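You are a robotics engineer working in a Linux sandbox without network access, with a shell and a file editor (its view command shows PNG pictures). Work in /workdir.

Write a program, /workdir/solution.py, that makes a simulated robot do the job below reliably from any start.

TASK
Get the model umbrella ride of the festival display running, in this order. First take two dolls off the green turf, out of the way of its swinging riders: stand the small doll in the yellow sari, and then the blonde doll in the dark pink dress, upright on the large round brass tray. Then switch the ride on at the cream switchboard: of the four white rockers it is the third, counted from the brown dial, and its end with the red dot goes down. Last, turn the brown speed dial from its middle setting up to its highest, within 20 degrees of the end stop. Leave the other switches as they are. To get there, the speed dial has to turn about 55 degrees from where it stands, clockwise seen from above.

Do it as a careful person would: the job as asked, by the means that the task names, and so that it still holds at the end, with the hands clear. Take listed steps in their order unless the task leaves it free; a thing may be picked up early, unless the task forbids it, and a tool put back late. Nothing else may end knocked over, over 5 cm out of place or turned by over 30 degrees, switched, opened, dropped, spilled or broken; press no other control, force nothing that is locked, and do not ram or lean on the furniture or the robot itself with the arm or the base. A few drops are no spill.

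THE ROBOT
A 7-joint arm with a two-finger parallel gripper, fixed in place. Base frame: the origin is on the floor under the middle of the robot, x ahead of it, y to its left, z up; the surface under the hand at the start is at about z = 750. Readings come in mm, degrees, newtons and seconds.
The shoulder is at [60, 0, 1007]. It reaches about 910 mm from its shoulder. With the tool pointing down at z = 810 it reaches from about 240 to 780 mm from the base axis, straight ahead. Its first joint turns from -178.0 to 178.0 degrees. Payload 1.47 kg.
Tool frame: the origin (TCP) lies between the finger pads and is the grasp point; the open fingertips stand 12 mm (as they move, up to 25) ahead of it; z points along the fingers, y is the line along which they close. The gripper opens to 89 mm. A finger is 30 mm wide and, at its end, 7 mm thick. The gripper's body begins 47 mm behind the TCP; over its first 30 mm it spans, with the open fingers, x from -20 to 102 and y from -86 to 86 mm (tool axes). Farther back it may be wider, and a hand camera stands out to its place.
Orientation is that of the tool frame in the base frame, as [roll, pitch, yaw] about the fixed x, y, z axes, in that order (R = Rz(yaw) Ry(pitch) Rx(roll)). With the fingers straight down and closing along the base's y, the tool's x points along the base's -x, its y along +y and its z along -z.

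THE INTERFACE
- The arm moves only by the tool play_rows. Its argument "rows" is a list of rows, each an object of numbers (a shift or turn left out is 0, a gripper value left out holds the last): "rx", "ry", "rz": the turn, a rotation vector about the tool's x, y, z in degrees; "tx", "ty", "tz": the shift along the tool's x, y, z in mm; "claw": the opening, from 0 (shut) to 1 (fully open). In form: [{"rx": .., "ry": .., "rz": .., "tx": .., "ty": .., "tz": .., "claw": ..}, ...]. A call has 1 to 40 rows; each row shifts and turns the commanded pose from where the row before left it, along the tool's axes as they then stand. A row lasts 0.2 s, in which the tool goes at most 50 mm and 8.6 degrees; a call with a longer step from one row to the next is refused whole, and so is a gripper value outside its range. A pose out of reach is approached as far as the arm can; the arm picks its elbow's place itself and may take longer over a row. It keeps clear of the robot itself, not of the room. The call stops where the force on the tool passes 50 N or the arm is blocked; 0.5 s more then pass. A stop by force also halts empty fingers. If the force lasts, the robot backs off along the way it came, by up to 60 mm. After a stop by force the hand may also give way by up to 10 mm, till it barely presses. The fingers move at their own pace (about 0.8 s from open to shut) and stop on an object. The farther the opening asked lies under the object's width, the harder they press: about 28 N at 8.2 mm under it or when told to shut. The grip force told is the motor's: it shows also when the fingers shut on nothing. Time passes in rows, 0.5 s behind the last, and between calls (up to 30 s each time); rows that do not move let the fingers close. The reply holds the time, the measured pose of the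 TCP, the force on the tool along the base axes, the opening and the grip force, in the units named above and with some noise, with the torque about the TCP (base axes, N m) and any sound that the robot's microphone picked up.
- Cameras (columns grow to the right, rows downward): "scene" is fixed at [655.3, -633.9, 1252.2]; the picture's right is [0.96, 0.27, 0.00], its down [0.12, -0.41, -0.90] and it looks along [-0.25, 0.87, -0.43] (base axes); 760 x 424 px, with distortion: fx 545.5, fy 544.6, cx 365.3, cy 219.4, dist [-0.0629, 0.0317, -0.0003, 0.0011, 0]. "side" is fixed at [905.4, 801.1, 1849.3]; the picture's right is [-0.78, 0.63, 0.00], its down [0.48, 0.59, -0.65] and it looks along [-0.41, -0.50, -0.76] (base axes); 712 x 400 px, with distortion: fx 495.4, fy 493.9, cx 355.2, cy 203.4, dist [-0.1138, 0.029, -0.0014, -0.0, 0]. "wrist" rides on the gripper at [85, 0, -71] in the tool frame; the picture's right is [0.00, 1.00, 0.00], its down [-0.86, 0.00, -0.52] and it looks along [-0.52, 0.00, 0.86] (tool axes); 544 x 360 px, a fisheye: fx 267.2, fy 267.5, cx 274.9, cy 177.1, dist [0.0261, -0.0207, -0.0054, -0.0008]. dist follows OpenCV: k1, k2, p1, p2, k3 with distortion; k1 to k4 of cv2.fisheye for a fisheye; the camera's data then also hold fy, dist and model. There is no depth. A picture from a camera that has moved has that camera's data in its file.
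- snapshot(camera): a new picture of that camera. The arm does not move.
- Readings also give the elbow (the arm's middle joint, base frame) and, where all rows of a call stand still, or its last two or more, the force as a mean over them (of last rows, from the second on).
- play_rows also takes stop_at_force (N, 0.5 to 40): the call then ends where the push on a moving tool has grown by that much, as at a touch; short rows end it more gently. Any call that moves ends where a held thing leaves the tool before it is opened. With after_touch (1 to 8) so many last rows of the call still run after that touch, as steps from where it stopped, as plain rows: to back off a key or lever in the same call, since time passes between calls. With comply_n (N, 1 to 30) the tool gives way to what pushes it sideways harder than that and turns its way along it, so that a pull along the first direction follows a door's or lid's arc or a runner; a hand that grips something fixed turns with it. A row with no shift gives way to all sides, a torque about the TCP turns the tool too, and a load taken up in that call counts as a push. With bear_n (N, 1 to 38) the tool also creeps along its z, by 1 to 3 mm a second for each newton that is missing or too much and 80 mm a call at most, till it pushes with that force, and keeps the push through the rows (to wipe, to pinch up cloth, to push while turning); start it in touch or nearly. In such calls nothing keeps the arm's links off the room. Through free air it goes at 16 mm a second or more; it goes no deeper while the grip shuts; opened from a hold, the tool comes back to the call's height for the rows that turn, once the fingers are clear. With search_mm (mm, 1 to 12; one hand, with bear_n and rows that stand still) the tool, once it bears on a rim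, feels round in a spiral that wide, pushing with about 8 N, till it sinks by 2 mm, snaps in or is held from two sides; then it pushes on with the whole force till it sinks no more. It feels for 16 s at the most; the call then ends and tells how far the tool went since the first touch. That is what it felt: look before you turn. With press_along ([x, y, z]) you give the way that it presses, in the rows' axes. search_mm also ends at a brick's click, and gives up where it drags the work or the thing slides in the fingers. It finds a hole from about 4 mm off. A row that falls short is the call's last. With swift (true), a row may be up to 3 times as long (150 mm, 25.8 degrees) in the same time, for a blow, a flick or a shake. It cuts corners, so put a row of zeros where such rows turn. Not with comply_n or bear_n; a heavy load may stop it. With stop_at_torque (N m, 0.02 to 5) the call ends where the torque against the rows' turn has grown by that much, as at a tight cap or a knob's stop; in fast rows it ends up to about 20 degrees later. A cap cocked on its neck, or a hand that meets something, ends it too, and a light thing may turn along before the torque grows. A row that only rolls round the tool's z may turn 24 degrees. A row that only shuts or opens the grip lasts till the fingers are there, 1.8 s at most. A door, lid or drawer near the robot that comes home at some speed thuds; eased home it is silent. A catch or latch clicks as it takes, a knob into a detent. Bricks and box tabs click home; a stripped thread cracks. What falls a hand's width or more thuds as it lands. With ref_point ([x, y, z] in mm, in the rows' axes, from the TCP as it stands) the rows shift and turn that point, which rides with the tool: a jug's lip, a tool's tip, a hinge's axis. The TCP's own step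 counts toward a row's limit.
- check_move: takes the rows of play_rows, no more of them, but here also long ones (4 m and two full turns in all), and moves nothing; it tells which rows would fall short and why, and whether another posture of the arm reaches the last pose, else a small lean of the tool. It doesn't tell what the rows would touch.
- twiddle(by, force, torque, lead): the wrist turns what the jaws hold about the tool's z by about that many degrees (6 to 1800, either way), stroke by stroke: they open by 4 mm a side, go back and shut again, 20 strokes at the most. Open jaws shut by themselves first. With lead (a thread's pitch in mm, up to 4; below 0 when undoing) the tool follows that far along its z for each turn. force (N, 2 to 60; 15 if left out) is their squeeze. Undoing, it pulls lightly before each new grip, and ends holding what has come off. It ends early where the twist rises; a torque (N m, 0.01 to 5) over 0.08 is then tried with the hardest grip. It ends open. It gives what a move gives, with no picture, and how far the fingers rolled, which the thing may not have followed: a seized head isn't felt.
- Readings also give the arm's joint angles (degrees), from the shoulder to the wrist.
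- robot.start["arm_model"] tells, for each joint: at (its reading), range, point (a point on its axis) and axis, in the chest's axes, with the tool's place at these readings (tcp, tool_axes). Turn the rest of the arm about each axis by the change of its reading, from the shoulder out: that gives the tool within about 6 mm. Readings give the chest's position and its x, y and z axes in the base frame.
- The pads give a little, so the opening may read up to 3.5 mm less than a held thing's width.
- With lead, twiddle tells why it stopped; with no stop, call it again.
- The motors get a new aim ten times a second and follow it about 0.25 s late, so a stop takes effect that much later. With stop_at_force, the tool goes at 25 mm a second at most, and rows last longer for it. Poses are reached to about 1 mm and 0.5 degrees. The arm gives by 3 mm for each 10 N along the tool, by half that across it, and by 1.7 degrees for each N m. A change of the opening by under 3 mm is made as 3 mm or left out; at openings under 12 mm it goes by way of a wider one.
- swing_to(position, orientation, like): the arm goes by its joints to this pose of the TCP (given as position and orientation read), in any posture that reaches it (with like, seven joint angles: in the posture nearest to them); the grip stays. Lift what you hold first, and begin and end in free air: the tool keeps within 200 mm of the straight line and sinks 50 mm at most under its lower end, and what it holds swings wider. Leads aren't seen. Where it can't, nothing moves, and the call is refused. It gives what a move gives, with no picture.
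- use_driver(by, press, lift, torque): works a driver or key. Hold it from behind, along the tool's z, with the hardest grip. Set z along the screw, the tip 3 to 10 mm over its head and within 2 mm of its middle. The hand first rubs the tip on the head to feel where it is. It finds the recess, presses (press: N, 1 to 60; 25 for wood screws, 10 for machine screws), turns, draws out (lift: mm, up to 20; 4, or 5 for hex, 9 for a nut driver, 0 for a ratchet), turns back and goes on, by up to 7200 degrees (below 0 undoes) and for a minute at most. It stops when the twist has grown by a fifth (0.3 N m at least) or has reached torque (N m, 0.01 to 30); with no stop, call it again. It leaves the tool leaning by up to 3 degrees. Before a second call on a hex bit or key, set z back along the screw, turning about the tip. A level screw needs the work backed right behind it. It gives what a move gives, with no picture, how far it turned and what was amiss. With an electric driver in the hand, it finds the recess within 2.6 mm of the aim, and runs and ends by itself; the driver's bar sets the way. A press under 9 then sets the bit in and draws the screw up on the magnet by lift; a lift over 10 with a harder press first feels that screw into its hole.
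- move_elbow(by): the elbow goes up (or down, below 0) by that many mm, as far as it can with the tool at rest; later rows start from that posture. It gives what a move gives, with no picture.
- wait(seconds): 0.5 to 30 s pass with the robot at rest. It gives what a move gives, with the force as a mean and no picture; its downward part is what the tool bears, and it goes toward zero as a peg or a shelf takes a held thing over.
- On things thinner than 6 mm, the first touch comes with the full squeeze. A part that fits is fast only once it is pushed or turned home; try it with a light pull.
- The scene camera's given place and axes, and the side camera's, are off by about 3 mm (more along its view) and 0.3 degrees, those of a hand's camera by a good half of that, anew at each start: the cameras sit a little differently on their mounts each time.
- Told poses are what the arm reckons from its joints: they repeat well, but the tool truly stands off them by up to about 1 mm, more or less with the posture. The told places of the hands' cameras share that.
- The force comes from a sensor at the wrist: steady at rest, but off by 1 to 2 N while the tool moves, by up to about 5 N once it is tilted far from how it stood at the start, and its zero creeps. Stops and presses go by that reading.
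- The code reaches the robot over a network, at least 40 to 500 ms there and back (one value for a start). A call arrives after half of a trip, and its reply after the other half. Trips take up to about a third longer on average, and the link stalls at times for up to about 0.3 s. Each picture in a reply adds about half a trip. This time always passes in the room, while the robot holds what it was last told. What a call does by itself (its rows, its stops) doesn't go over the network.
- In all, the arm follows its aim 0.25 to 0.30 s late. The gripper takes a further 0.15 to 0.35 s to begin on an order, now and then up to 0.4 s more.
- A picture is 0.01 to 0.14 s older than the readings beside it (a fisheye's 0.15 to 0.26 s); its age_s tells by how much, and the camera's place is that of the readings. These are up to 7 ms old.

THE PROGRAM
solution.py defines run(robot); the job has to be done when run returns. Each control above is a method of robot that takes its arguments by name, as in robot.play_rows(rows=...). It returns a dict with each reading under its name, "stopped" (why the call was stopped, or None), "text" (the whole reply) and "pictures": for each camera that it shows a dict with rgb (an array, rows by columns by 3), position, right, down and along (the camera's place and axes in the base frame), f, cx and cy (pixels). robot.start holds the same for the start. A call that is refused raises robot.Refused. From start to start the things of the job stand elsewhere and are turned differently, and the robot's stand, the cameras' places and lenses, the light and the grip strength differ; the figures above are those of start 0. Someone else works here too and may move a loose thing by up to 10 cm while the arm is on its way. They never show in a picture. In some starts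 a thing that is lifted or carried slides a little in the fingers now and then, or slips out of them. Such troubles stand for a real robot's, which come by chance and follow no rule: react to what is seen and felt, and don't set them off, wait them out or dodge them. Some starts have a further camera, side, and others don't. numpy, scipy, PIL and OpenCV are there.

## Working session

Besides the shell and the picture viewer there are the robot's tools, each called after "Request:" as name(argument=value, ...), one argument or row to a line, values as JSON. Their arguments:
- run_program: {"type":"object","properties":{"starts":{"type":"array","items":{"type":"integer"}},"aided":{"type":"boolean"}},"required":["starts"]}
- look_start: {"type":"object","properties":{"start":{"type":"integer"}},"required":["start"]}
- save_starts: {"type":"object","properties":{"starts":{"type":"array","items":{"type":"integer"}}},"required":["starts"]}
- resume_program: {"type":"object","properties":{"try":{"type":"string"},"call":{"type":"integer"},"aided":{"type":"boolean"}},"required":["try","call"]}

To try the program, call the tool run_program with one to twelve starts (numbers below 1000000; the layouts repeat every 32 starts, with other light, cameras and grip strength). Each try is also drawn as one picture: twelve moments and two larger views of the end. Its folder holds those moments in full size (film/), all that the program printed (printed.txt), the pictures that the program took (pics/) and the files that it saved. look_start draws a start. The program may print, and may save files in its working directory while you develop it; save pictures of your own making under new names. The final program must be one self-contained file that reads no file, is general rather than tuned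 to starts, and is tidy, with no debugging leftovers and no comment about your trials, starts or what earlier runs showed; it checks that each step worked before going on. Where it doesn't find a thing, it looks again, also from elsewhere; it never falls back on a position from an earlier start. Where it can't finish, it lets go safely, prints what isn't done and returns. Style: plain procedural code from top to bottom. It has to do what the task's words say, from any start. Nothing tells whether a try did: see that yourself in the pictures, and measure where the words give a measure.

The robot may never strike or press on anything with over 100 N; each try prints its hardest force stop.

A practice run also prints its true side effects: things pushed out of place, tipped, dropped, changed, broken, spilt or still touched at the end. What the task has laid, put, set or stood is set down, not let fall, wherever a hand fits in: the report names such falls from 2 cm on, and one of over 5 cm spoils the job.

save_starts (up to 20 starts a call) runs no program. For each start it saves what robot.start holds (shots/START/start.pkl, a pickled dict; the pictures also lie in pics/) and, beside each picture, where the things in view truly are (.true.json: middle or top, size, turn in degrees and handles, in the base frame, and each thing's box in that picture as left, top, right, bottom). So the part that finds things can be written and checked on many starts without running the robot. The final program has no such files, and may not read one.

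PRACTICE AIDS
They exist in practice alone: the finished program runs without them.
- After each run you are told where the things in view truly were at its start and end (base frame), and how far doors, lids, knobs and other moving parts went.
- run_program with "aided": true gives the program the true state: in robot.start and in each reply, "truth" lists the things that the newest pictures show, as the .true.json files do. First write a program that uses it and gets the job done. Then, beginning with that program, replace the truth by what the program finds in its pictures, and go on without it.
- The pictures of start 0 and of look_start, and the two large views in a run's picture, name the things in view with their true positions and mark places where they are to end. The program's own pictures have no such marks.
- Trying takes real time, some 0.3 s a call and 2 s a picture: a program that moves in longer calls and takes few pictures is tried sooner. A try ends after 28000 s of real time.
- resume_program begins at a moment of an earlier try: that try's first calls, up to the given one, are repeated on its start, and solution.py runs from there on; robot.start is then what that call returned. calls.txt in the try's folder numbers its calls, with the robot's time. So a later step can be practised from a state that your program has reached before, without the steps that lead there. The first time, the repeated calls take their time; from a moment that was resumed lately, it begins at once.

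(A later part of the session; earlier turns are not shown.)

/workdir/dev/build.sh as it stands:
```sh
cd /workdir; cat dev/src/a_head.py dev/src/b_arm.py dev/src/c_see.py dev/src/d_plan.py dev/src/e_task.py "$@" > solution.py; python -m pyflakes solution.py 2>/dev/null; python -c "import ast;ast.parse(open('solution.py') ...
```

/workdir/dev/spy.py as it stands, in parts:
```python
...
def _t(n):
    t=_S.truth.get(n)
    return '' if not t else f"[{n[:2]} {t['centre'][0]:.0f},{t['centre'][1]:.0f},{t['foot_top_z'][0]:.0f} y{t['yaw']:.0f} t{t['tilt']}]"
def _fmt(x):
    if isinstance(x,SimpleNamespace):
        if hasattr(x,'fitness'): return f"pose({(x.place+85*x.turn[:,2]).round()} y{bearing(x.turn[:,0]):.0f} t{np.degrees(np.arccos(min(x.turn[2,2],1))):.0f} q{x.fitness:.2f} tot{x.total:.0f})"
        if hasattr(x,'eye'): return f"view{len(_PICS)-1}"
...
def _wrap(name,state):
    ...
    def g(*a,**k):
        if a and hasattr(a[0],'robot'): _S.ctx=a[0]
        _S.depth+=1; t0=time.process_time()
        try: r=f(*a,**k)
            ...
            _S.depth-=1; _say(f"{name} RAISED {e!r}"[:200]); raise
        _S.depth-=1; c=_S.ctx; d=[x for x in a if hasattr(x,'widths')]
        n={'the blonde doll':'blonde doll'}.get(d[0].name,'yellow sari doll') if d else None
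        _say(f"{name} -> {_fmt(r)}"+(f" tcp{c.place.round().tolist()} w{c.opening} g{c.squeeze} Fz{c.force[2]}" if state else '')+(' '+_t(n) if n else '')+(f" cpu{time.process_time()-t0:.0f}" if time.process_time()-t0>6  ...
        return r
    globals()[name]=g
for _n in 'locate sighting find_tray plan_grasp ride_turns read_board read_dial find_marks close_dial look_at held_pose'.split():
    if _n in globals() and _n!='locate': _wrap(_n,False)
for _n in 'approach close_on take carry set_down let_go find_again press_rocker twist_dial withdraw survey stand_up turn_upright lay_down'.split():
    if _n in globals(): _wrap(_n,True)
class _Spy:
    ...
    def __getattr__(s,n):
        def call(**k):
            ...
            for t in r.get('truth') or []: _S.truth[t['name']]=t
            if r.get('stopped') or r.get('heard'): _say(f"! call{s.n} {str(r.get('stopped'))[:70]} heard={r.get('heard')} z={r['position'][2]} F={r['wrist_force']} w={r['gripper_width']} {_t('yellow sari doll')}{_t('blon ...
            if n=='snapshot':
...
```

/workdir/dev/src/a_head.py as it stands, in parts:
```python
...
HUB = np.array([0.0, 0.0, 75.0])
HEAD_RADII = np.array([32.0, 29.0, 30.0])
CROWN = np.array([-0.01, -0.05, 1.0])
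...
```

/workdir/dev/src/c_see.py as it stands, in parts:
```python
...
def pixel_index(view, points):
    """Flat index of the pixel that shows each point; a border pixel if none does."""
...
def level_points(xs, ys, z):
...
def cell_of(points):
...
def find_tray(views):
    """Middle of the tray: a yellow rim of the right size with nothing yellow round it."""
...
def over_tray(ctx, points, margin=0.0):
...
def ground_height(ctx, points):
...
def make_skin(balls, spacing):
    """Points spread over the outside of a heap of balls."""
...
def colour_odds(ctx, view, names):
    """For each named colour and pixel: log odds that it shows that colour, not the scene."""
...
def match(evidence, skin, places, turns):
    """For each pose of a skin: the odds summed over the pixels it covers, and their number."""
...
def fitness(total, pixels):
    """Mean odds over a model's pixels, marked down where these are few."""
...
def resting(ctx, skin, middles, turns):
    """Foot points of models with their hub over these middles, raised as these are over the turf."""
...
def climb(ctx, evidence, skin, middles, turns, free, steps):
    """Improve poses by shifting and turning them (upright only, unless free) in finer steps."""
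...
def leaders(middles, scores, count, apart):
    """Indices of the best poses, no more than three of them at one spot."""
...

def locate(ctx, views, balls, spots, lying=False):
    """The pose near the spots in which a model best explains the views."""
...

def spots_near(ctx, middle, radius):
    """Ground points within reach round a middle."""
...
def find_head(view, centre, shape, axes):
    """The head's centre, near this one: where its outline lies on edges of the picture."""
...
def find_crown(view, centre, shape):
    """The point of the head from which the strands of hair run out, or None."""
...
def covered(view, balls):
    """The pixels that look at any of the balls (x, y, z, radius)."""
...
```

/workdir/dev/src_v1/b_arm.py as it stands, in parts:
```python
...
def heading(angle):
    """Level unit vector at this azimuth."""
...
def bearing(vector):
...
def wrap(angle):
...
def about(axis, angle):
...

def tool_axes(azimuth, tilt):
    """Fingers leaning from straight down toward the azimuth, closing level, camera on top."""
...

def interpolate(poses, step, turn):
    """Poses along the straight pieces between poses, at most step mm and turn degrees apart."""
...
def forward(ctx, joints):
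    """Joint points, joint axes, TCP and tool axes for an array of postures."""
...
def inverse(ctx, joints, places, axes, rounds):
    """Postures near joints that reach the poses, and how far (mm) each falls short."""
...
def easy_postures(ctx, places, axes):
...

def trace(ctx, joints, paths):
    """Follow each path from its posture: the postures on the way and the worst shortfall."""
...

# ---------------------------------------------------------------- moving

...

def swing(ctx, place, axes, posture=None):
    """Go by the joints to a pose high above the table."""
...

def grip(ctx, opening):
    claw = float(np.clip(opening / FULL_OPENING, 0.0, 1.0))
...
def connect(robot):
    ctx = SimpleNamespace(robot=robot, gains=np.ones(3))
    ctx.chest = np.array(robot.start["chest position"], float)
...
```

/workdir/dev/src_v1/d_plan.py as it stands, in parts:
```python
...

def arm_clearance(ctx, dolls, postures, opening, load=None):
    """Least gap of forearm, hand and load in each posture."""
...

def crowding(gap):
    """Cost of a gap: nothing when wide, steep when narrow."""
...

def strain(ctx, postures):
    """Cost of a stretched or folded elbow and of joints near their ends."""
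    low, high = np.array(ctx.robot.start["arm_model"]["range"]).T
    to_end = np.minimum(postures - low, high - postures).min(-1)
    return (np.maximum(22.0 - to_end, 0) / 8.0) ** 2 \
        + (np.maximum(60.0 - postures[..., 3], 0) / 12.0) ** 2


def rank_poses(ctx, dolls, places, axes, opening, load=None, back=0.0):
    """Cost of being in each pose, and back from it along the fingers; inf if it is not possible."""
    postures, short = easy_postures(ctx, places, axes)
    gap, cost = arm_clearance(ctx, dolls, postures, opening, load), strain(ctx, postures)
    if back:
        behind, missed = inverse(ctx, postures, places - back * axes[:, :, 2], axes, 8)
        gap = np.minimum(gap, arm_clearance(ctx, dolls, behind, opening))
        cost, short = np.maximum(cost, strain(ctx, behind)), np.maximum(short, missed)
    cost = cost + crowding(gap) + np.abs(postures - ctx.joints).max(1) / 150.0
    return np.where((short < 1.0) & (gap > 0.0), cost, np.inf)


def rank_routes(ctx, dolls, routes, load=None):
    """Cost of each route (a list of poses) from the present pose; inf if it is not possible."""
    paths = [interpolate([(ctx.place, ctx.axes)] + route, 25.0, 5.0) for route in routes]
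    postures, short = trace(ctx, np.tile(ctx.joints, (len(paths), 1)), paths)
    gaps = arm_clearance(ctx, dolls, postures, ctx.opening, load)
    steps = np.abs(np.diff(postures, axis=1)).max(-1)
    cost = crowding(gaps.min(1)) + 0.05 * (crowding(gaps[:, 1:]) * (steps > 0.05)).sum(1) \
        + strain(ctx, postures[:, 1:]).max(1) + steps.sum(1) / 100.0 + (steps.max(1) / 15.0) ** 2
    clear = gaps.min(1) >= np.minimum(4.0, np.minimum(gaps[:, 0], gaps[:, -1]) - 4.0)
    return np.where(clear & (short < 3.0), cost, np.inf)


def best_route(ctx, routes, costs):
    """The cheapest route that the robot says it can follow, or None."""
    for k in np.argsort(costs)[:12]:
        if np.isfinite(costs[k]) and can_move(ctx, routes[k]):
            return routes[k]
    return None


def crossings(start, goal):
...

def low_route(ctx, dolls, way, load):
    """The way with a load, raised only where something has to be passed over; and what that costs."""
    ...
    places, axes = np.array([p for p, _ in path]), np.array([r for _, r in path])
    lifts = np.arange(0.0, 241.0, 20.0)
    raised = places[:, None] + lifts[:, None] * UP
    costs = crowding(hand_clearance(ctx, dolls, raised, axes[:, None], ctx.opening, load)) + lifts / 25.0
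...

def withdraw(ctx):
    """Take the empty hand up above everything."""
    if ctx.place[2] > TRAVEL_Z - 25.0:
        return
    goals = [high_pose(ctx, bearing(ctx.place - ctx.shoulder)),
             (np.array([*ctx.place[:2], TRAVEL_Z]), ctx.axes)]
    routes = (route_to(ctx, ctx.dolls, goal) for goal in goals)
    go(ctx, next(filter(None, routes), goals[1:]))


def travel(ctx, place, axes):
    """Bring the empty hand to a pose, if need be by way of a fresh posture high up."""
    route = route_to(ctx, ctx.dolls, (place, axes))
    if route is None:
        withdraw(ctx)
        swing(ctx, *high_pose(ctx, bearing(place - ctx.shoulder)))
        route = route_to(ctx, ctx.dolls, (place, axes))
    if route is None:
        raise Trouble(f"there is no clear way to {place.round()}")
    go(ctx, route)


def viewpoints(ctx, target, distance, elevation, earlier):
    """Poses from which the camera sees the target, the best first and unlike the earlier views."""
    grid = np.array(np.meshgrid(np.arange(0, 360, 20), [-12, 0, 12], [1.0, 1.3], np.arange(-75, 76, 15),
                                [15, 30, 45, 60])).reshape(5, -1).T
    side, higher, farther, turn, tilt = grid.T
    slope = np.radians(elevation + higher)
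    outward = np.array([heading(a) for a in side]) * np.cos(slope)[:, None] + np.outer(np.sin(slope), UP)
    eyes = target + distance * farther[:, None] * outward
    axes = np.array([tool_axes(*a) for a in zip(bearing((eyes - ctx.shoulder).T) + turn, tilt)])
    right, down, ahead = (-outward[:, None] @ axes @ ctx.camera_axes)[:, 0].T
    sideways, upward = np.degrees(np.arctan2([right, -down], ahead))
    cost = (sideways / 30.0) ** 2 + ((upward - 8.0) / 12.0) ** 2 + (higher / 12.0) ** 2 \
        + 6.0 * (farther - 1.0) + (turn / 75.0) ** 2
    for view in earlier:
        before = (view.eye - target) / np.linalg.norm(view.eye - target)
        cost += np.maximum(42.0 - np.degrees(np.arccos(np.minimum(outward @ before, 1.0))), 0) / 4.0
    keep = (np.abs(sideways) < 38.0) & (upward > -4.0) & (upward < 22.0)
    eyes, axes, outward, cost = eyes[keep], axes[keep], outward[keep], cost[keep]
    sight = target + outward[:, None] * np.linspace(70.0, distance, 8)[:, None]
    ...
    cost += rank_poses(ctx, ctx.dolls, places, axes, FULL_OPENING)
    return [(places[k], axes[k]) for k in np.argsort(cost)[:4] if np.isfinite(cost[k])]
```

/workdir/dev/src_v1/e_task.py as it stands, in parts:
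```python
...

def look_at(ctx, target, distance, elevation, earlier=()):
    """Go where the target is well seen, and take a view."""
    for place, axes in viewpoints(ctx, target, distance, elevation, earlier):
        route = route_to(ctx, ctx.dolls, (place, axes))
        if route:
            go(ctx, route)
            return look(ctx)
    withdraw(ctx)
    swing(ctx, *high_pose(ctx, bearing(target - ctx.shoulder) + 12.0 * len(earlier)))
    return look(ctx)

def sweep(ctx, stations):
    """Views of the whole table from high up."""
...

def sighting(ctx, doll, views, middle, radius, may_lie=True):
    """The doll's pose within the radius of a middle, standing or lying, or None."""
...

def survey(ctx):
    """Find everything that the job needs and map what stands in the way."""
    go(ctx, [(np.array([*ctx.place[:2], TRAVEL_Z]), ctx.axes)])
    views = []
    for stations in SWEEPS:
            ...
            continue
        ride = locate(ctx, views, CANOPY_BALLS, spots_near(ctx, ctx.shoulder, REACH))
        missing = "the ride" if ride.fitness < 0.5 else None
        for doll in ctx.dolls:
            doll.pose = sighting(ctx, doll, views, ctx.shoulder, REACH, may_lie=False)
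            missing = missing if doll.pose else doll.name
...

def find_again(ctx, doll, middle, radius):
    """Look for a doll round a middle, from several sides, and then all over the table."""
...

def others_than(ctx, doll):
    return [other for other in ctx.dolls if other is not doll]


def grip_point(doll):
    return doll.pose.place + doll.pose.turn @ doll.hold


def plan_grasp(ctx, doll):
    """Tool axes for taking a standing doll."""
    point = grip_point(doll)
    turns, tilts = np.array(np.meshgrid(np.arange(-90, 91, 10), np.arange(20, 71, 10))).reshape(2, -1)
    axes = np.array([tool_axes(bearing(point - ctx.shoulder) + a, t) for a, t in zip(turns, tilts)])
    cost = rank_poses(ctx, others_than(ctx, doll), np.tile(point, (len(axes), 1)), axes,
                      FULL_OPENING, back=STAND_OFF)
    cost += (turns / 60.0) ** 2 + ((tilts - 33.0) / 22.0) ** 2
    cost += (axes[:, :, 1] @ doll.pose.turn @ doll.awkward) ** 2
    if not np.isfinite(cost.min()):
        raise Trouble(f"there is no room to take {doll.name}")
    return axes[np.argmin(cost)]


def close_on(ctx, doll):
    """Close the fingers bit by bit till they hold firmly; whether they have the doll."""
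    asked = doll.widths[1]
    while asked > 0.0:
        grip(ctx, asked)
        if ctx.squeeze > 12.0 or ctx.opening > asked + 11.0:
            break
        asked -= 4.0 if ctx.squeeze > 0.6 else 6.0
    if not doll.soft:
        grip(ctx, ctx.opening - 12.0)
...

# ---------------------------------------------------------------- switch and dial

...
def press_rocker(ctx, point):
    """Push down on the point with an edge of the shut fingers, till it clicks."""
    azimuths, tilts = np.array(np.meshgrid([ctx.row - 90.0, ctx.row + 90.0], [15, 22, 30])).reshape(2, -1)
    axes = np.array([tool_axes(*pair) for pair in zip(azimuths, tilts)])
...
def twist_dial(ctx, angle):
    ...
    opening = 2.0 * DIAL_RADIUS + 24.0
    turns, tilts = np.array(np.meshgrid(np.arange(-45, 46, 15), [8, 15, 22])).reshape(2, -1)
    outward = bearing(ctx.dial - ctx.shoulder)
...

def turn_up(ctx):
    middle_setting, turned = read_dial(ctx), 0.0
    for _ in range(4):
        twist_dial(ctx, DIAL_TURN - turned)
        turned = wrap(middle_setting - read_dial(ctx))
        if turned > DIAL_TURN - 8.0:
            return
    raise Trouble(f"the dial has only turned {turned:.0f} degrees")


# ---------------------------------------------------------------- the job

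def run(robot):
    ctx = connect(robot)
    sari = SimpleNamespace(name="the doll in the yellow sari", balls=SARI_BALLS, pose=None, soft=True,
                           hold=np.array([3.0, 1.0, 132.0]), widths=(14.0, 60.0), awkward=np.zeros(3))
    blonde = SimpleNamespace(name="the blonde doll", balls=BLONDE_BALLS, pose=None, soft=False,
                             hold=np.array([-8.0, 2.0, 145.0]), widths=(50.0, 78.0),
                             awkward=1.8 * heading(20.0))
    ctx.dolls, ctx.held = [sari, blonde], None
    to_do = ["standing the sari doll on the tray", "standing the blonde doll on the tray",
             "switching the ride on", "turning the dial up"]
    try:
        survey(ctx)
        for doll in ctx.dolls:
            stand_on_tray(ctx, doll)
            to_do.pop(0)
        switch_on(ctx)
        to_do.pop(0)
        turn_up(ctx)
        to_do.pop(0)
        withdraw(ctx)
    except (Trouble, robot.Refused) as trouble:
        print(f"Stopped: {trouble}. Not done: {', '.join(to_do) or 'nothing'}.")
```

```bash
cd /workdir/dev; python - <<'E'
def sub(f,a,b):
    s=open(f).read(); assert s.count(a)==1,(f,a,s.count(a)); open(f,'w').write(s.replace(a,b))
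def cut(f,a,b,new):
    s=open(f).read(); i=s.index(a); j=s.index(b,i) if b else len(s); open(f,'w').write(s[:i]+new+s[j:])
f='src/b_arm.py'
cut(f,'def trace(','# ---------------------------------------------------------------- moving','''def trace(ctx, places, axes):
    """Follow paths from the present posture: the postures on the way and the worst shortfall."""
    postures, short = [np.tile(ctx.joints, (len(places), 1))], np.zeros(len(places))
    for k in range(1, places.shape[1]):
        joints, miss = inverse(ctx, postures[-1], places[:, k], axes[:, k], 4)
        postures.append(joints)
        short = np.maximum(short, miss)
    return np.stack(postures, 1), short


''')
cut(f,'def swing(','def grip(','''def swing(ctx, place, axes):
    """Go by the joints, or else straight, to a pose high above the table."""
    posture = easy_postures(ctx, place[None], axes[None])[0][0]
    angles = Rotation.from_matrix(axes).as_euler("xyz", degrees=True)
    try:
        note(ctx, ctx.robot.swing_to(position=place.tolist(), orientation=angles.tolist(),
                                     like=posture.tolist()))
    except ctx.robot.Refused:
        move(ctx, [(place, axes)])
    if ctx.reply["stopped"]:
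        raise Trouble(f"stopped on the way to {place.round()} ({ctx.reply['stopped']})")


''')
sub(f,'''def tool_axes(''','''def aligning(source, target):
    """The least rotation that points one vector along another."""
    normal = np.cross(source, target)
    size = np.linalg.norm(normal) + 1e-12
    return Rotation.from_rotvec(normal / size * np.arctan2(size, source @ target)).as_matrix()


def tool_axes(''')
sub(f,'''def interpolate(''','''def combinations(*ranges):
    """One array for each range; together they run through all combinations."""
    return np.array(np.meshgrid(*ranges), float).reshape(len(ranges), -1)


def interpolate(''')
sub(f,'''    ctx = SimpleNamespace(robot=robot, gains=np.ones(3))''','''    ctx = SimpleNamespace(robot=robot, gains=np.ones(3), held=None, room=None, middle_setting=None)''')

f='src/c_see.py'
cut(f,'def locate(','def spots_near(','''def standing_turns():
    return np.array([about(UP, a) for a in range(0, 360, 60)])


def lying_turns():
    return np.array([about(UP, a) @ about([0, 1, 0], 95.0) @ about(UP, b)
                     for a in range(0, 360, 24) for b in range(0, 360, 90)])


def likely_spots(evidence, spots, heights, count):
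    """The spots above which the views show most of the wanted colours."""
    probes = spots[:, None] + np.array(heights, float)[:, None] * UP
    index = [pixel_index(view, probes) for view, _ in evidence]
    total = sum(odds.max(0)[i].sum(1) for (_, odds), i in zip(evidence, index))
    shown = sum(view.valid.ravel()[i].sum(1) for (view, _), i in zip(evidence, index))
    return spots[np.argsort(-total / (shown + len(heights) / 2))[:count]]


def locate(ctx, views, balls, spots, kinds):
    """The pose in which a model best explains the views, starting from these spots and turns."""
    rough, fine = make_skin(balls, 14.0), make_skin(balls, 5.0)
    evidence = [(view, colour_odds(ctx, view, rough.names)) for view in views]
    lying = kinds[0][2, 2] < 0.999
    spots = likely_spots(evidence, spots, [15, 35] if lying else [ball[2] for ball in balls],
                         max(6000 // len(kinds), 250))
    middles, turns = np.repeat(spots, len(kinds), 0), np.tile(kinds, (len(spots), 1, 1))
    scores = fitness(*match(evidence, rough, resting(ctx, rough, middles, turns), turns))
    best = leaders(middles, scores, 15, 40.0)
    middles, turns, total, pixels = climb(ctx, evidence, rough, middles[best], turns[best],
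                                          lying, (8.0, 4.0))
    spot = middles[np.argmax(fitness(total, pixels))]
    near = np.flatnonzero(np.linalg.norm(middles - spot, axis=1) < 40.0)
    turns = (turns[near[np.argsort(-total[near])[:2]], None]
             @ np.array([about(UP, a) for a in (0, 90, 180, 270)])).reshape(-1, 3, 3)
    middles = np.tile(spot, (len(turns), 1))
    for steps in ((6.0, 3.0), (1.5, 0.7)):
        middles, turns, total, pixels = climb(ctx, evidence, fine, middles, turns, lying, steps)
        best = [np.argmax(total)]
        middles, turns, total, pixels = middles[best], turns[best], total[best], pixels[best]
    return SimpleNamespace(place=resting(ctx, fine, middles, turns)[0], turn=turns[0],
                           total=total[0], fitness=fitness(total, pixels)[0])


''')

f='src/d_plan.py'
cut(f,'def arm_clearance(','def crowding(','''def forearm_clearance(ctx, dolls, postures):
    """Least gap of the forearm in each posture."""
    points = forward(ctx, postures.reshape(-1, 7))[0]
    shares = np.linspace(0, 1, 6)[:, None]
    forearm = points[:, 3:4] * (1 - shares) + points[:, 5:6] * shares
    gap = np.min([clearance(ctx, dolls, forearm, 62.0), column_clearance(ctx, forearm, 62.0),
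                  forearm[..., 2] - 62.0 - TRAY_RIM_Z], (0, 2))
    return gap.reshape(postures.shape[:-1])


''')
cut(f,'def strain(','def best_route(','''def strain(ctx, postures):
    """Cost of joints near their ends and of a stretched or folded elbow."""
    low, high = np.array(ctx.robot.start["arm_model"]["range"]).T
    to_end, elbow = np.minimum(postures - low, high - postures).min(-1), postures[..., 3]
    return (np.maximum(22.0 - to_end, 0) / 8.0) ** 2 + (np.maximum(60.0 - elbow, 0) / 12.0) ** 2 \\
        + (np.maximum(elbow - 136.0, 0) / 7.0) ** 2


def rank_poses(ctx, dolls, places, axes, opening, load=None, back=0.0):
    """Cost of being in each pose, and back from it along the fingers; inf if it is not possible."""
    postures, short = easy_postures(ctx, places, axes)
    gap = np.minimum(hand_clearance(ctx, dolls, places, axes, opening, load),
                     forearm_clearance(ctx, dolls, postures))
    cost = strain(ctx, postures)
    if back:
        places = places - back * axes[:, :, 2]
        behind, missed = inverse(ctx, postures, places, axes, 8)
        gap = np.min([gap, hand_clearance(ctx, dolls, places, axes, opening),
                      forearm_clearance(ctx, dolls, behind)], 0)
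        cost, short = np.maximum(cost, strain(ctx, behind)), np.maximum(short, missed)
    cost = cost + crowding(gap) + np.abs(postures - ctx.joints).max(1) / 150.0
    return np.where((short < 1.0) & (gap > 0.0), cost, np.inf)


def rank_routes(ctx, dolls, routes, load=None):
    """Cost of each route (a list of poses) from the present pose; inf if it is not clear."""
    start = [(ctx.place, ctx.axes)]
    paths = [start + interpolate(start + route, 25.0, 5.0) for route in routes]
    paths = [path + path[-1:] * (max(map(len, paths)) - len(path)) for path in paths]
    places, axes = (np.array([[pose[k] for pose in path] for path in paths]) for k in (0, 1))
    postures, short = trace(ctx, places, axes)
    gaps = np.minimum(hand_clearance(ctx, dolls, places, axes, ctx.opening, load),
                      forearm_clearance(ctx, dolls, postures))
    steps = np.abs(np.diff(postures, axis=1)).max(-1)
    cost = crowding(gaps.min(1)) + 0.05 * (crowding(gaps[:, 1:]) * (steps > 0.05)).sum(1) \\
        + strain(ctx, postures[:, 1:]).max(1) + steps.sum(1) / 100.0 \\
        + (steps.max(1) / 15.0) ** 2 + np.minimum(short, 20.0)
    clear = gaps.min(1) >= np.minimum(4.0, np.minimum(gaps[:, 0], gaps[:, -1]) - 4.0)
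    return np.where(clear, cost, np.inf)


''')
sub(f,'''    lifts = np.arange(0.0, 241.0, 20.0)
''','''    places[:, 2] = TURF_Z + CARRY_LIFT + hanging(load, axes)
    lifts = np.arange(0.0, 241.0, 20.0)
''')
sub(f,'''def low_route(''','''def hanging(balls, axes):
    """How far balls in the tool frame reach below the TCP, for each set of tool axes."""
    return (balls[:, 3] - axes[:, 2] @ balls[:, :3].T).max(1)


def low_route(''')
cut(f,'def withdraw(','def viewpoints(','''def withdraw(ctx):
    """Take the empty hand up above everything, edging out bit by bit where it has to."""
    shifts = 60.0 * combinations([-1, 0, 1], [-1, 0, 1], [0.2, 1]).T
    for _ in range(6):
        if ctx.place[2] > TRAVEL_Z - 25.0:
            return
        azimuth = bearing(ctx.place - ctx.shoulder)
        goal = high_pose(ctx, azimuth)
        route = route_to(ctx, ctx.dolls, goal) \\
            or route_to(ctx, ctx.dolls, high_pose(ctx, azimuth, 560.0, 70.0))
        if route is None:
            routes = [[(ctx.place + shift, ctx.axes)] for shift in shifts]
            left = np.linalg.norm(ctx.place + shifts - goal[0], axis=1)
            route = best_route(ctx, routes, rank_routes(ctx, ctx.dolls, routes) + left / 8.0)
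        if route is None:
            break
        move(ctx, route)
    swing(ctx, *goal)


def travel(ctx, goals):
    """Bring the empty hand to the first of the poses that it can get to, and tell which.

    A long way, or one that fails, goes by a fresh posture high up.
    """
    if not goals:
        return None
    near = np.linalg.norm((goals[0][0] - ctx.place)[:2]) < 300.0
    for fresh in [False] * int(near) + [True]:
        if fresh:
            withdraw(ctx)
            swing(ctx, *high_pose(ctx, bearing(goals[0][0] - ctx.shoulder)))
        for k, goal in enumerate(goals):
            route = route_to(ctx, ctx.dolls, goal)
            if route:
                go(ctx, route)
                return k
    return None


def cheapest(costs, count):
    """Indices of the lowest costs that are finite."""
    return [k for k in np.argsort(costs)[:count] if np.isfinite(costs[k])]


''')
sub(f,'''    for k in np.argsort(costs)[:12]:
        if np.isfinite(costs[k]) and can_move(ctx, routes[k]):
            return routes[k]
    return None
''','''    return next((routes[k] for k in cheapest(costs, 12) if can_move(ctx, routes[k])), None)
''')
sub(f,'''    grid = np.array(np.meshgrid(np.arange(0, 360, 20), [-12, 0, 12], [1.0, 1.3], np.arange(-75, 76, 15),
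                                [15, 30, 45, 60])).reshape(5, -1).T
    side, higher, farther, turn, tilt = grid.T
''','''    side, higher, farther, turn, tilt = combinations(
        range(0, 360, 20), [-12, 0, 12], [1.0, 1.3], range(-75, 76, 15), [15, 30, 45, 60])
''')
sub(f,'for k in np.argsort(cost)[:4] if np.isfinite(cost[k])]','for k in cheapest(cost, 4)]')

f='src/e_task.py'
cut(f,'def look_at(','def sweep(','''def look_at(ctx, target, distance, elevation, earlier=()):
    """Go where the target is well seen, and take a view."""
    if travel(ctx, viewpoints(ctx, target, distance, elevation, earlier)) is None:
        withdraw(ctx)
        swing(ctx, *high_pose(ctx, bearing(target - ctx.shoulder) + 12.0 * len(earlier)))
    return look(ctx)


''')
cut(f,'def sighting(','def survey(','''def others_than(ctx, doll):
    return [other for other in ctx.dolls if other is not doll]


def middle_of(pose):
    return pose.place + pose.turn @ HUB


def is_upright(pose):
    return pose.turn[2, 2] > np.cos(np.radians(30.0))


def sighting(ctx, doll, views, middle, radius, kinds=None):
    """The doll's pose within the radius of a middle, or None; standing or lying, if not told."""
    others = doll_balls(others_than(ctx, doll))
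    views = [SimpleNamespace(**{**vars(view), "valid": view.valid & ~covered(view, others)})
             for view in views]
    spots = spots_near(ctx, middle, radius)
    if len(spots) == 0:
        return None
    pose = locate(ctx, views, doll.balls, spots, standing_turns() if kinds is None else kinds)
    if kinds is None:
        fallen = locate(ctx, views, doll.balls, spots, lying_turns())
        same = np.linalg.norm(middle_of(fallen) - middle_of(pose)) < 130.0
        better = fallen.total > 1.05 * pose.total if same else fallen.fitness > pose.fitness
        if better and not is_upright(fallen):
            pose = fallen
    return pose if pose.fitness > (0.9 if ctx.turf[cell_of(middle_of(pose))] else 0.33) else None


''')
sub(f,'spots_near(ctx, ctx.shoulder, REACH))\n        missing','spots_near(ctx, ctx.shoulder, REACH), standing_turns())\n        missing')
sub(f,'REACH, may_lie=False)','REACH, standing_turns())')
sub(f,'''    go(ctx, [(np.array([*ctx.place[:2], TRAVEL_Z]), ctx.axes)])
    views = []''','''    move(ctx, [(np.array([*ctx.place[:2], TRAVEL_Z]), ctx.axes)])
    views = []''')
cut(f,'def find_again(','# ---------------------------------------------------------------- switch and dial','''def follow_tray(ctx, views):
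    """If the views show that the tray has been moved, note that, for the dolls on it too."""
    tray = find_tray(views)
    if tray is None or not 12.0 < np.linalg.norm(tray - ctx.tray) < 200.0:
        return False
    for doll in ctx.dolls:
        if doll.pose and over_tray(ctx, doll.pose.place):
            doll.pose.place = doll.pose.place + tray - ctx.tray
    ctx.tray = tray
    return True


def find_again(ctx, doll):
    """Look for a doll where it was last known, from several sides, then all over the table."""
    middle, views = middle_of(doll.pose), []
    for radius in (None, 130.0, 200.0, 200.0):
        views.append(look_at(ctx, np.array([*middle[:2], TURF_Z + 70.0]), 350.0, 50.0, views))
        if radius:
            follow_tray(ctx, views)
            pose = sighting(ctx, doll, views, middle, radius)
            if pose and np.linalg.norm((middle_of(pose) - middle)[:2]) < 60.0:
                doll.pose = pose
                return views
            if pose:
                doll.pose, middle = pose, middle_of(pose)
    for stations in SWEEPS:
        withdraw(ctx)
        views = sweep(ctx, stations)
        pose = sighting(ctx, doll, views, ctx.shoulder, REACH)
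        if pose:
            doll.pose = pose
            return views
    raise Trouble(f"{doll.name} is not to be found")


# ---------------------------------------------------------------- taking a doll

def righting(turn):
    """The least rotation that stands a doll upright."""
    return aligning(turn[:, 2], UP)


def plan_grasps(ctx, doll):
    """Ways to take the doll, the best first: by its usual hold if it can be stood up from there."""
    pose, standing = doll.pose, is_upright(doll.pose)
    turns, tilts, lower = combinations(range(-180, 180, 10), range(30 if standing else -30, 71, 10),
                                       [0] if standing else [0, 1])
    holds = np.where(lower[:, None], doll.waist, doll.hold)
    points = pose.place + holds @ pose.turn.T
    axes = np.array([tool_axes(*pair) for pair in zip(bearing((points - ctx.shoulder).T) + turns, tilts)])
    fingers = hand_balls(doll.widths[0])
    fingers = fingers[fingers[:, 2] > -20.0]
    sunk = ground_height(ctx, points) + 3.0 + hanging(fingers, axes) - points[:, 2]
    places = points + np.maximum(sunk, 0.0)[:, None] * UP
    rise = (righting(pose.turn) @ axes)[:, 2]
    slant, skew = np.degrees(np.arctan2(rise[:, 0], -rise[:, 2])), np.abs(rise[:, 1])
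    stands = (lower == 0) & (slant > 25.0) & (slant < 86.0) & (skew < 0.3)
    cost = rank_poses(ctx, others_than(ctx, doll), places, axes, FULL_OPENING, back=STAND_OFF)
    cost += (turns / 60.0) ** 2 + (skew / 0.2) ** 2 + np.maximum(sunk, 0.0) / 4.0
    cost += np.where(stands, ((slant - 33.0) / 22.0) ** 2, 30.0 - 5.0 * lower)
    cost += (axes[:, :, 1] @ pose.turn @ doll.awkward) ** 2 * (1 - lower)
    if not standing:
        own = hand_clearance(ctx, [doll], places, axes, FULL_OPENING)
        cost += np.where((skew > 0.75) | (sunk > 22.0), np.inf, 2.0 * np.maximum(3.0 - own, 0.0))
    return [SimpleNamespace(hold=holds[k], lift=places[k] - points[k], axes=axes[k], stands=stands[k])
            for k in cheapest(cost, 6)]


def grasp_pose(doll, grasp, back):
    """The tool's pose for a grasp, or this far back from it."""
    point = doll.pose.place + doll.pose.turn @ grasp.hold
    return point + grasp.lift - back * grasp.axes[:, 2], grasp.axes


def approach(ctx, doll):
    """Bring the open fingers round the doll, looking on the way; the grasp, or None if it has moved."""
    grasps, views = plan_grasps(ctx, doll), []
    chosen = travel(ctx, [grasp_pose(doll, grasp, STAND_OFF + 50.0) for grasp in grasps])
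    if chosen is None:
        raise Trouble(f"there is no way to take {doll.name}")
    for back in (STAND_OFF + 20.0, STAND_OFF - 10.0):
        views.append(look(ctx))
        pose = sighting(ctx, doll, views, middle_of(doll.pose), 45.0, doll.pose.turn[None])
        if pose is None or np.linalg.norm(middle_of(pose) - middle_of(doll.pose)) > 15.0:
            return None
        doll.pose = pose
        go(ctx, [grasp_pose(doll, grasps[chosen], back - 15.0)], step=15.0)
    if move(ctx, [grasp_pose(doll, grasps[chosen], 0.0)], step=5.0, stop_at_force=6.0):
        back_off(ctx)
        return None
    return grasps[chosen]


def close_on(ctx, doll, asked):
    """Close the fingers bit by bit, from the opening asked, till they hold firmly."""
    while asked > 0.0:
        grip(ctx, asked)
        if ctx.squeeze > 12.0 or ctx.opening > asked + 11.0:
            break
        asked -= 4.0 if ctx.squeeze > 0.6 else 6.0
    if not doll.soft:
        grip(ctx, ctx.opening - 12.0)


def holding(ctx):
    return ctx.opening > 10.0 and ctx.squeeze > 1.5


def take(ctx, doll):
    """Grasp the doll and lift it a little; whether it hangs in the fingers."""
    grasp = approach(ctx, doll)
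    if grasp is None:
        return False
    ctx.held = SimpleNamespace(doll=doll, stands=grasp.stands, crown=CROWN, sight=None,
                               place=(doll.pose.place - ctx.place) @ ctx.axes,
                               turn=ctx.axes.T @ doll.pose.turn)
    close_on(ctx, doll, doll.widths[1] if grasp.stands else FULL_OPENING - 10.0)
    if not holding(ctx) or (grasp.stands and ctx.opening < doll.widths[0]):
        let_go(ctx)
        return False
    if is_upright(doll.pose) and not doll.soft:
        head = sight_head(ctx, look(ctx))
        if head:
            ctx.held.crown, ctx.held.sight = head.axis @ ctx.held.turn, head.sight
    move(ctx, [(ctx.place + CARRY_LIFT * UP, ctx.axes)], step=6.0)
    rest(ctx)
    return holding(ctx)


def sight_head(ctx, view):
    """The held head's centre, its axis and the camera's ray to its crown (tool frame), or None."""
    held = ctx.held
    shape = ctx.axes @ held.turn * HEAD_RADII
    centre = ctx.place + ctx.axes @ (held.place + held.turn @ held.doll.hold)
    centre = find_head(view, centre, shape, ctx.axes)
    crown = find_crown(view, centre, shape)
    if crown is None:
        return None
    return SimpleNamespace(centre=(centre - ctx.place) @ ctx.axes, axis=(crown - centre) @ ctx.axes,
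                           sight=(crown - view.eye) @ ctx.axes / np.linalg.norm(crown - view.eye))


def follow_slide(ctx, view):
    """If the view shows that the blonde doll has slid in the fingers, note how she hangs now."""
    held = ctx.held
    head = None if held.doll.soft else sight_head(ctx, view)
    if head is None or (held.sight is not None and np.linalg.norm(head.sight - held.sight) < 0.012):
        return False
    held.turn = aligning(held.turn @ held.crown, head.axis) @ held.turn
    held.place, held.sight = head.centre - held.turn @ held.doll.hold, head.sight
    return True


# ---------------------------------------------------------------- carrying a doll

def held_balls(ctx):
    return placed_balls(ctx.held.doll.balls, ctx.held.place, ctx.held.turn)


def drop_poses(ctx, spots, axes, step):
    """Poses of the tool, turned all round from these axes, that rest the held doll on the spots."""
    turns, index = combinations(range(-180, 180, step), range(len(spots)))
    spots, axes = spots[index.astype(int)], np.array([about(UP, turn) @ axes for turn in turns])
    places = spots - axes @ middle_of(ctx.held)
    places[:, 2] = ground_height(ctx, spots) + hanging(held_balls(ctx), axes)
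    return places, axes


def carry(ctx, places, axes, costs):
    """Carry the held doll, low, to above the best of these poses; whether it is still held."""
    doll, load = ctx.held.doll, held_balls(ctx)
    others = others_than(ctx, doll)
    costs = costs + rank_poses(ctx, others, places, axes, FULL_OPENING, load, back=STAND_OFF)
    order, route = cheapest(costs, 24), None
    while order and route is None:
        routes, extras = [], []
        for k in order[:6]:
            for way in crossings((ctx.place, ctx.axes), (places[k] + CARRY_LIFT * UP, axes[k])):
                way, cost = low_route(ctx, others, way, load)
                routes.append(way)
                extras.append(cost + costs[k])
        route = best_route(ctx, routes, rank_routes(ctx, others, routes, load) + extras)
        order = order[6:]
    if route is None:
        raise Trouble(f"there is no clear way to carry {doll.name}")
    for k in range(0, len(route), 8):
        stopped = move(ctx, route[k:k + 8], step=15.0, turn=5.0)
        if not holding(ctx):
            return False
        if stopped:
            raise Trouble(f"stopped while carrying {doll.name} ({stopped})")
        if ctx.squeeze < 8.0:
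            close_on(ctx, doll, ctx.opening - 6.0)
    return True


def tray_slots(ctx, doll):
    """Places on the tray for the doll that leave room for the other one."""
    other = middle_of(others_than(ctx, doll)[0].pose)
    side = bearing(ctx.tray - other)
    if not over_tray(ctx, other):
        side = bearing(ctx.tray - ctx.shoulder) + 90.0
        side += 180.0 * (heading(side) @ (other - ctx.tray) > 0)
    return np.array([ctx.tray + 48.0 * heading(side + a) for a in (-20.0, 0.0, 20.0)])


def bring_to_tray(ctx):
    """Hold the doll upright over the tray, allowing for a slide and for a tray that has moved."""
    for _ in range(4):
        upright = righting(ctx.axes @ ctx.held.turn) @ ctx.axes
        if not carry(ctx, *drop_poses(ctx, tray_slots(ctx, ctx.held.doll), upright, 15), 0.0):
            return
        view = look(ctx)
        if not holding(ctx) or not any([follow_tray(ctx, [view]), follow_slide(ctx, view)]):
            return


def bring_nearer(ctx):
    """Hold a lying doll over a free place, turned so that it can be stood up from there."""
    spots = level_points(np.arange(400.0, 701.0, 50.0), np.arange(-600.0, 701.0, 50.0), TURF_Z)
    spots = spots[~over_tray(ctx, spots, 110.0) & ((spots - ctx.dial) @ heading(ctx.row) > 0.0)]
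    places, axes = drop_poses(ctx, spots, ctx.axes, 30)
    holds = places + axes @ (ctx.held.place + ctx.held.turn @ ctx.held.doll.hold) + 20.0 * UP
    grasps = np.array([tool_axes(bearing(way), -25.0) for way in axes @ ctx.held.turn[:, 2]])
    costs = rank_poses(ctx, others_than(ctx, ctx.held.doll), holds, grasps, FULL_OPENING, back=STAND_OFF)
    carry(ctx, places, axes, costs + np.linalg.norm(places - ctx.place, axis=1) / 150.0)


def back_off(ctx):
    """Draw the open fingers back, or up."""
    for way in (-STAND_OFF * ctx.axes[:, 2], STAND_OFF * UP):
        if can_move(ctx, [(ctx.place + way, ctx.axes)]):
            move(ctx, [(ctx.place + way, ctx.axes)], step=15.0)
            return


def let_go(ctx):
    claws = np.linspace(ctx.opening / FULL_OPENING, 1.0, 14).clip(0.0, 1.0).tolist()
    for rows in ([{"claw": claw} for claw in claws] + [{}], [{"claw": 1.0}, {}]):
        note(ctx, ctx.robot.play_rows(rows=rows))
    ctx.held = None
    back_off(ctx)


def set_down(ctx):
    """Lower the doll, if it is still held, till it rests on something, and let go."""
    held = ctx.held
    place = ctx.place + ctx.axes @ held.place
    height = ctx.place[2] - hanging(held_balls(ctx), ctx.axes[None])[0] - ground_height(ctx, place)
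    held.doll.pose = SimpleNamespace(place=place - height * UP, turn=ctx.axes @ held.turn)
    if holding(ctx):
        rest(ctx)
        depth = height + (2.0 if held.doll.soft else 8.0)
        move(ctx, [(ctx.place - depth * UP, ctx.axes)], step=2.0, stop_at_force=2.5)
    let_go(ctx)


def stands_on_tray(ctx, doll):
    return is_upright(doll.pose) and over_tray(ctx, doll.pose.place, -38.0)


def shift_doll(ctx, doll):
    """One go at getting the doll to stand on the tray, and a look at what has come of it."""
    if take(ctx, doll):
        if ctx.held.stands:
            bring_to_tray(ctx)
        else:
            bring_nearer(ctx)
    if ctx.held:
        set_down(ctx)
    return find_again(ctx, doll)


def stand_sari(ctx):
    sari = ctx.dolls[0]
    for _ in range(8):
        shift_doll(ctx, sari)
        if stands_on_tray(ctx, sari):
            return
    raise Trouble(f"{sari.name} would not stand on the tray")


def stand_blonde(ctx):
    """Stand the blonde doll beside the other, which has to be standing there first."""
    sari, blonde = ctx.dolls
    for _ in range(8):
        if not stands_on_tray(ctx, sari):
            stand_sari(ctx)
        views = shift_doll(ctx, blonde)
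        if over_tray(ctx, middle_of(blonde.pose), 120.0):
            pose = sighting(ctx, sari, views, middle_of(sari.pose), 100.0)
            if pose and np.linalg.norm(pose.place - sari.pose.place) < 20.0:
                sari.pose = pose
            else:
                find_again(ctx, sari)
        if stands_on_tray(ctx, sari) and stands_on_tray(ctx, blonde):
            return
    raise Trouble(f"{blonde.name} would not stand on the tray")


''')
sub(f,'''    azimuths, tilts = np.array(np.meshgrid([ctx.row - 90.0, ctx.row + 90.0], [15, 22, 30])).reshape(2, -1)''','''    azimuths, tilts = combinations([ctx.row - 90.0, ctx.row + 90.0], [15, 22, 30])''')
sub(f,'''    if not np.isfinite(cost.min()):
        raise Trouble("the rocker is out of reach")
    place, axes = places[np.argmin(cost)], axes[np.argmin(cost)]
    travel(ctx, place + 70.0 * UP, axes)
''','''    poses = [(places[k], axes[k]) for k in cheapest(cost, 4)]
    chosen = travel(ctx, [(place + 70.0 * UP, axes) for place, axes in poses])
    if chosen is None:
        raise Trouble("the rocker is out of reach")
    place, axes = poses[chosen]
''')
sub(f,'''np.array(np.meshgrid(np.arange(-45, 46, 15), [8, 15, 22])).reshape(2, -1)''','''combinations(range(-45, 46, 15), [8, 15, 22])''')
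sub(f,'''    if not np.isfinite(cost.min()):
        raise Trouble("the dial is out of reach")
    place, axes = places[np.argmin(cost)], axes[np.argmin(cost)]
    grip(ctx, opening)
    travel(ctx, place - 60.0 * axes[:, 2], axes)
''','''    poses = [(places[k], axes[k]) for k in cheapest(cost, 4)]
    grip(ctx, opening)
    chosen = travel(ctx, [(place - 60.0 * axes[:, 2], axes) for place, axes in poses])
    if chosen is None:
        raise Trouble("the dial is out of reach")
    place, axes = poses[chosen]
''')
cut(f,'def turn_up(',None,'''def turn_up(ctx):
    pointer = read_dial(ctx)
    if ctx.middle_setting is None:
        ctx.middle_setting = pointer
    for _ in range(4):
        twist_dial(ctx, DIAL_TURN - wrap(ctx.middle_setting - pointer))
        pointer = read_dial(ctx)
        if wrap(ctx.middle_setting - pointer) > DIAL_TURN - 8.0:
            return
    raise Trouble("the dial does not turn far enough")


# ---------------------------------------------------------------- the job

def make_safe(ctx):
    """Put down or let go of whatever is in the fingers, and take the hand up."""
    try:
        if ctx.held:
            set_down(ctx)
        grip(ctx, FULL_OPENING)
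        if ctx.room is not None:
            withdraw(ctx)
    except (Trouble, ctx.robot.Refused) as trouble:
        print(f"The hand could not be taken clear: {trouble}.")


def run(robot):
    ctx = connect(robot)
    ctx.dolls = [
        SimpleNamespace(name="the doll in the yellow sari", balls=SARI_BALLS, pose=None, soft=True,
                        hold=np.array([3.0, 1.0, 132.0]), waist=np.array([4.0, -2.0, 88.0]),
                        widths=(14.0, 60.0), awkward=np.zeros(3)),
        SimpleNamespace(name="the blonde doll", balls=BLONDE_BALLS, pose=None, soft=False,
                        hold=np.array([-8.0, 2.0, 145.0]), waist=np.array([-1.0, -1.0, 52.0]),
                        widths=(50.0, 78.0), awkward=1.8 * heading(20.0))]
    steps = [(survey, "finding the things"),
             (stand_sari, "standing the doll in the yellow sari on the tray"),
             (stand_blonde, "standing the blonde doll on the tray"),
             (switch_on, "switching the ride on"),
             (turn_up, "turning the dial up"),
             (withdraw, "taking the hand clear")]
    setbacks = 0
    while steps and setbacks < 4:
        try:
            steps[0][0](ctx)
            steps.pop(0)
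        except (Trouble, robot.Refused) as trouble:
            print(f"While {steps[0][1]}: {trouble}.")
            setbacks += 1
            make_safe(ctx)
    print("Not done: " + "; ".join(name for _, name in steps) + "." if steps else "The job is done.")
''')
E
python - <<'E'
f='/workdir/dev/spy.py'; s=open(f).read()
s=s.replace("'locate sighting find_tray plan_grasp ride_turns read_board read_dial find_marks close_dial look_at held_pose'","'sighting follow_tray plan_grasps ride_turns read_board read_dial look_at sight_head follow_slide'")
s=s.replace("'approach close_on take carry set_down let_go find_again press_rocker twist_dial withdraw survey stand_up turn_upright lay_down'","'approach close_on take carry set_down press_rocker twist_dial survey bring_nearer'")
s=s.replace("(x.place+85*x.turn[:,2]).round()","(x.place+85*x.turn[:,2]).round().astype(int).tolist()")
s=s.replace("        return ''\n    if isinstance(x,np.ndarray)","""        if hasattr(x,'sight') and hasattr(x,'axis'):
            c=_S.ctx; a=c.axes@x.axis/np.linalg.norm(x.axis); return f"head c{x.centre.round(1).tolist()} lean{np.degrees(a[:2]).round(1).tolist()} sight{x.sight.round(3).tolist()} view{len(_PICS)-1}"
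        if hasattr(x,'stands'): return f"grasp(z{x.hold[2]:.0f} up{x.lift[2]:.0f} az{bearing(x.axes[:,1])+90:.0f} tilt{np.degrees(np.arctan2(x.axes[2,0],-x.axes[2,2])):.0f} {'S' if x.stands else 'R'})"
        return ''
    if isinstance(x,list): return ' '.join(_fmt(y) for y in x[:1])
    if isinstance(x,np.ndarray)""")
s=s.replace("_S.depth-=1; c=_S.ctx; d=[x for x in a if hasattr(x,'widths')]","_S.depth-=1; c=_S.ctx; d=[x for x in a if hasattr(x,'widths')] or ([h.doll] if h else [])\n        if name in('follow_tray','follow_slide') and not r: return r")
s=s.replace("_S.depth+=1; t0","h=getattr(_S.ctx,'held',None); _S.depth+=1; t0")
s=s.replace("{c.place.round().tolist()} w{c.opening} g{c.squeeze} Fz{c.force[2]}","{c.place.round().astype(int).tolist()} w{c.opening} g{c.squeeze} J{c.joints.round().astype(int).tolist()}")
s=s.replace("if r.get('stopped') or r.get('heard')","if (r.get('stopped') or r.get('heard'))")
s=s.replace("str(r.get('stopped'))[:70]","str(r.get('stopped'))[11:62]")
open(f,'w').write(s)
E
cd ..; sh dev/build.sh dev/spy.py; wc -l solution.py
```

```text
1592 solution.py
```

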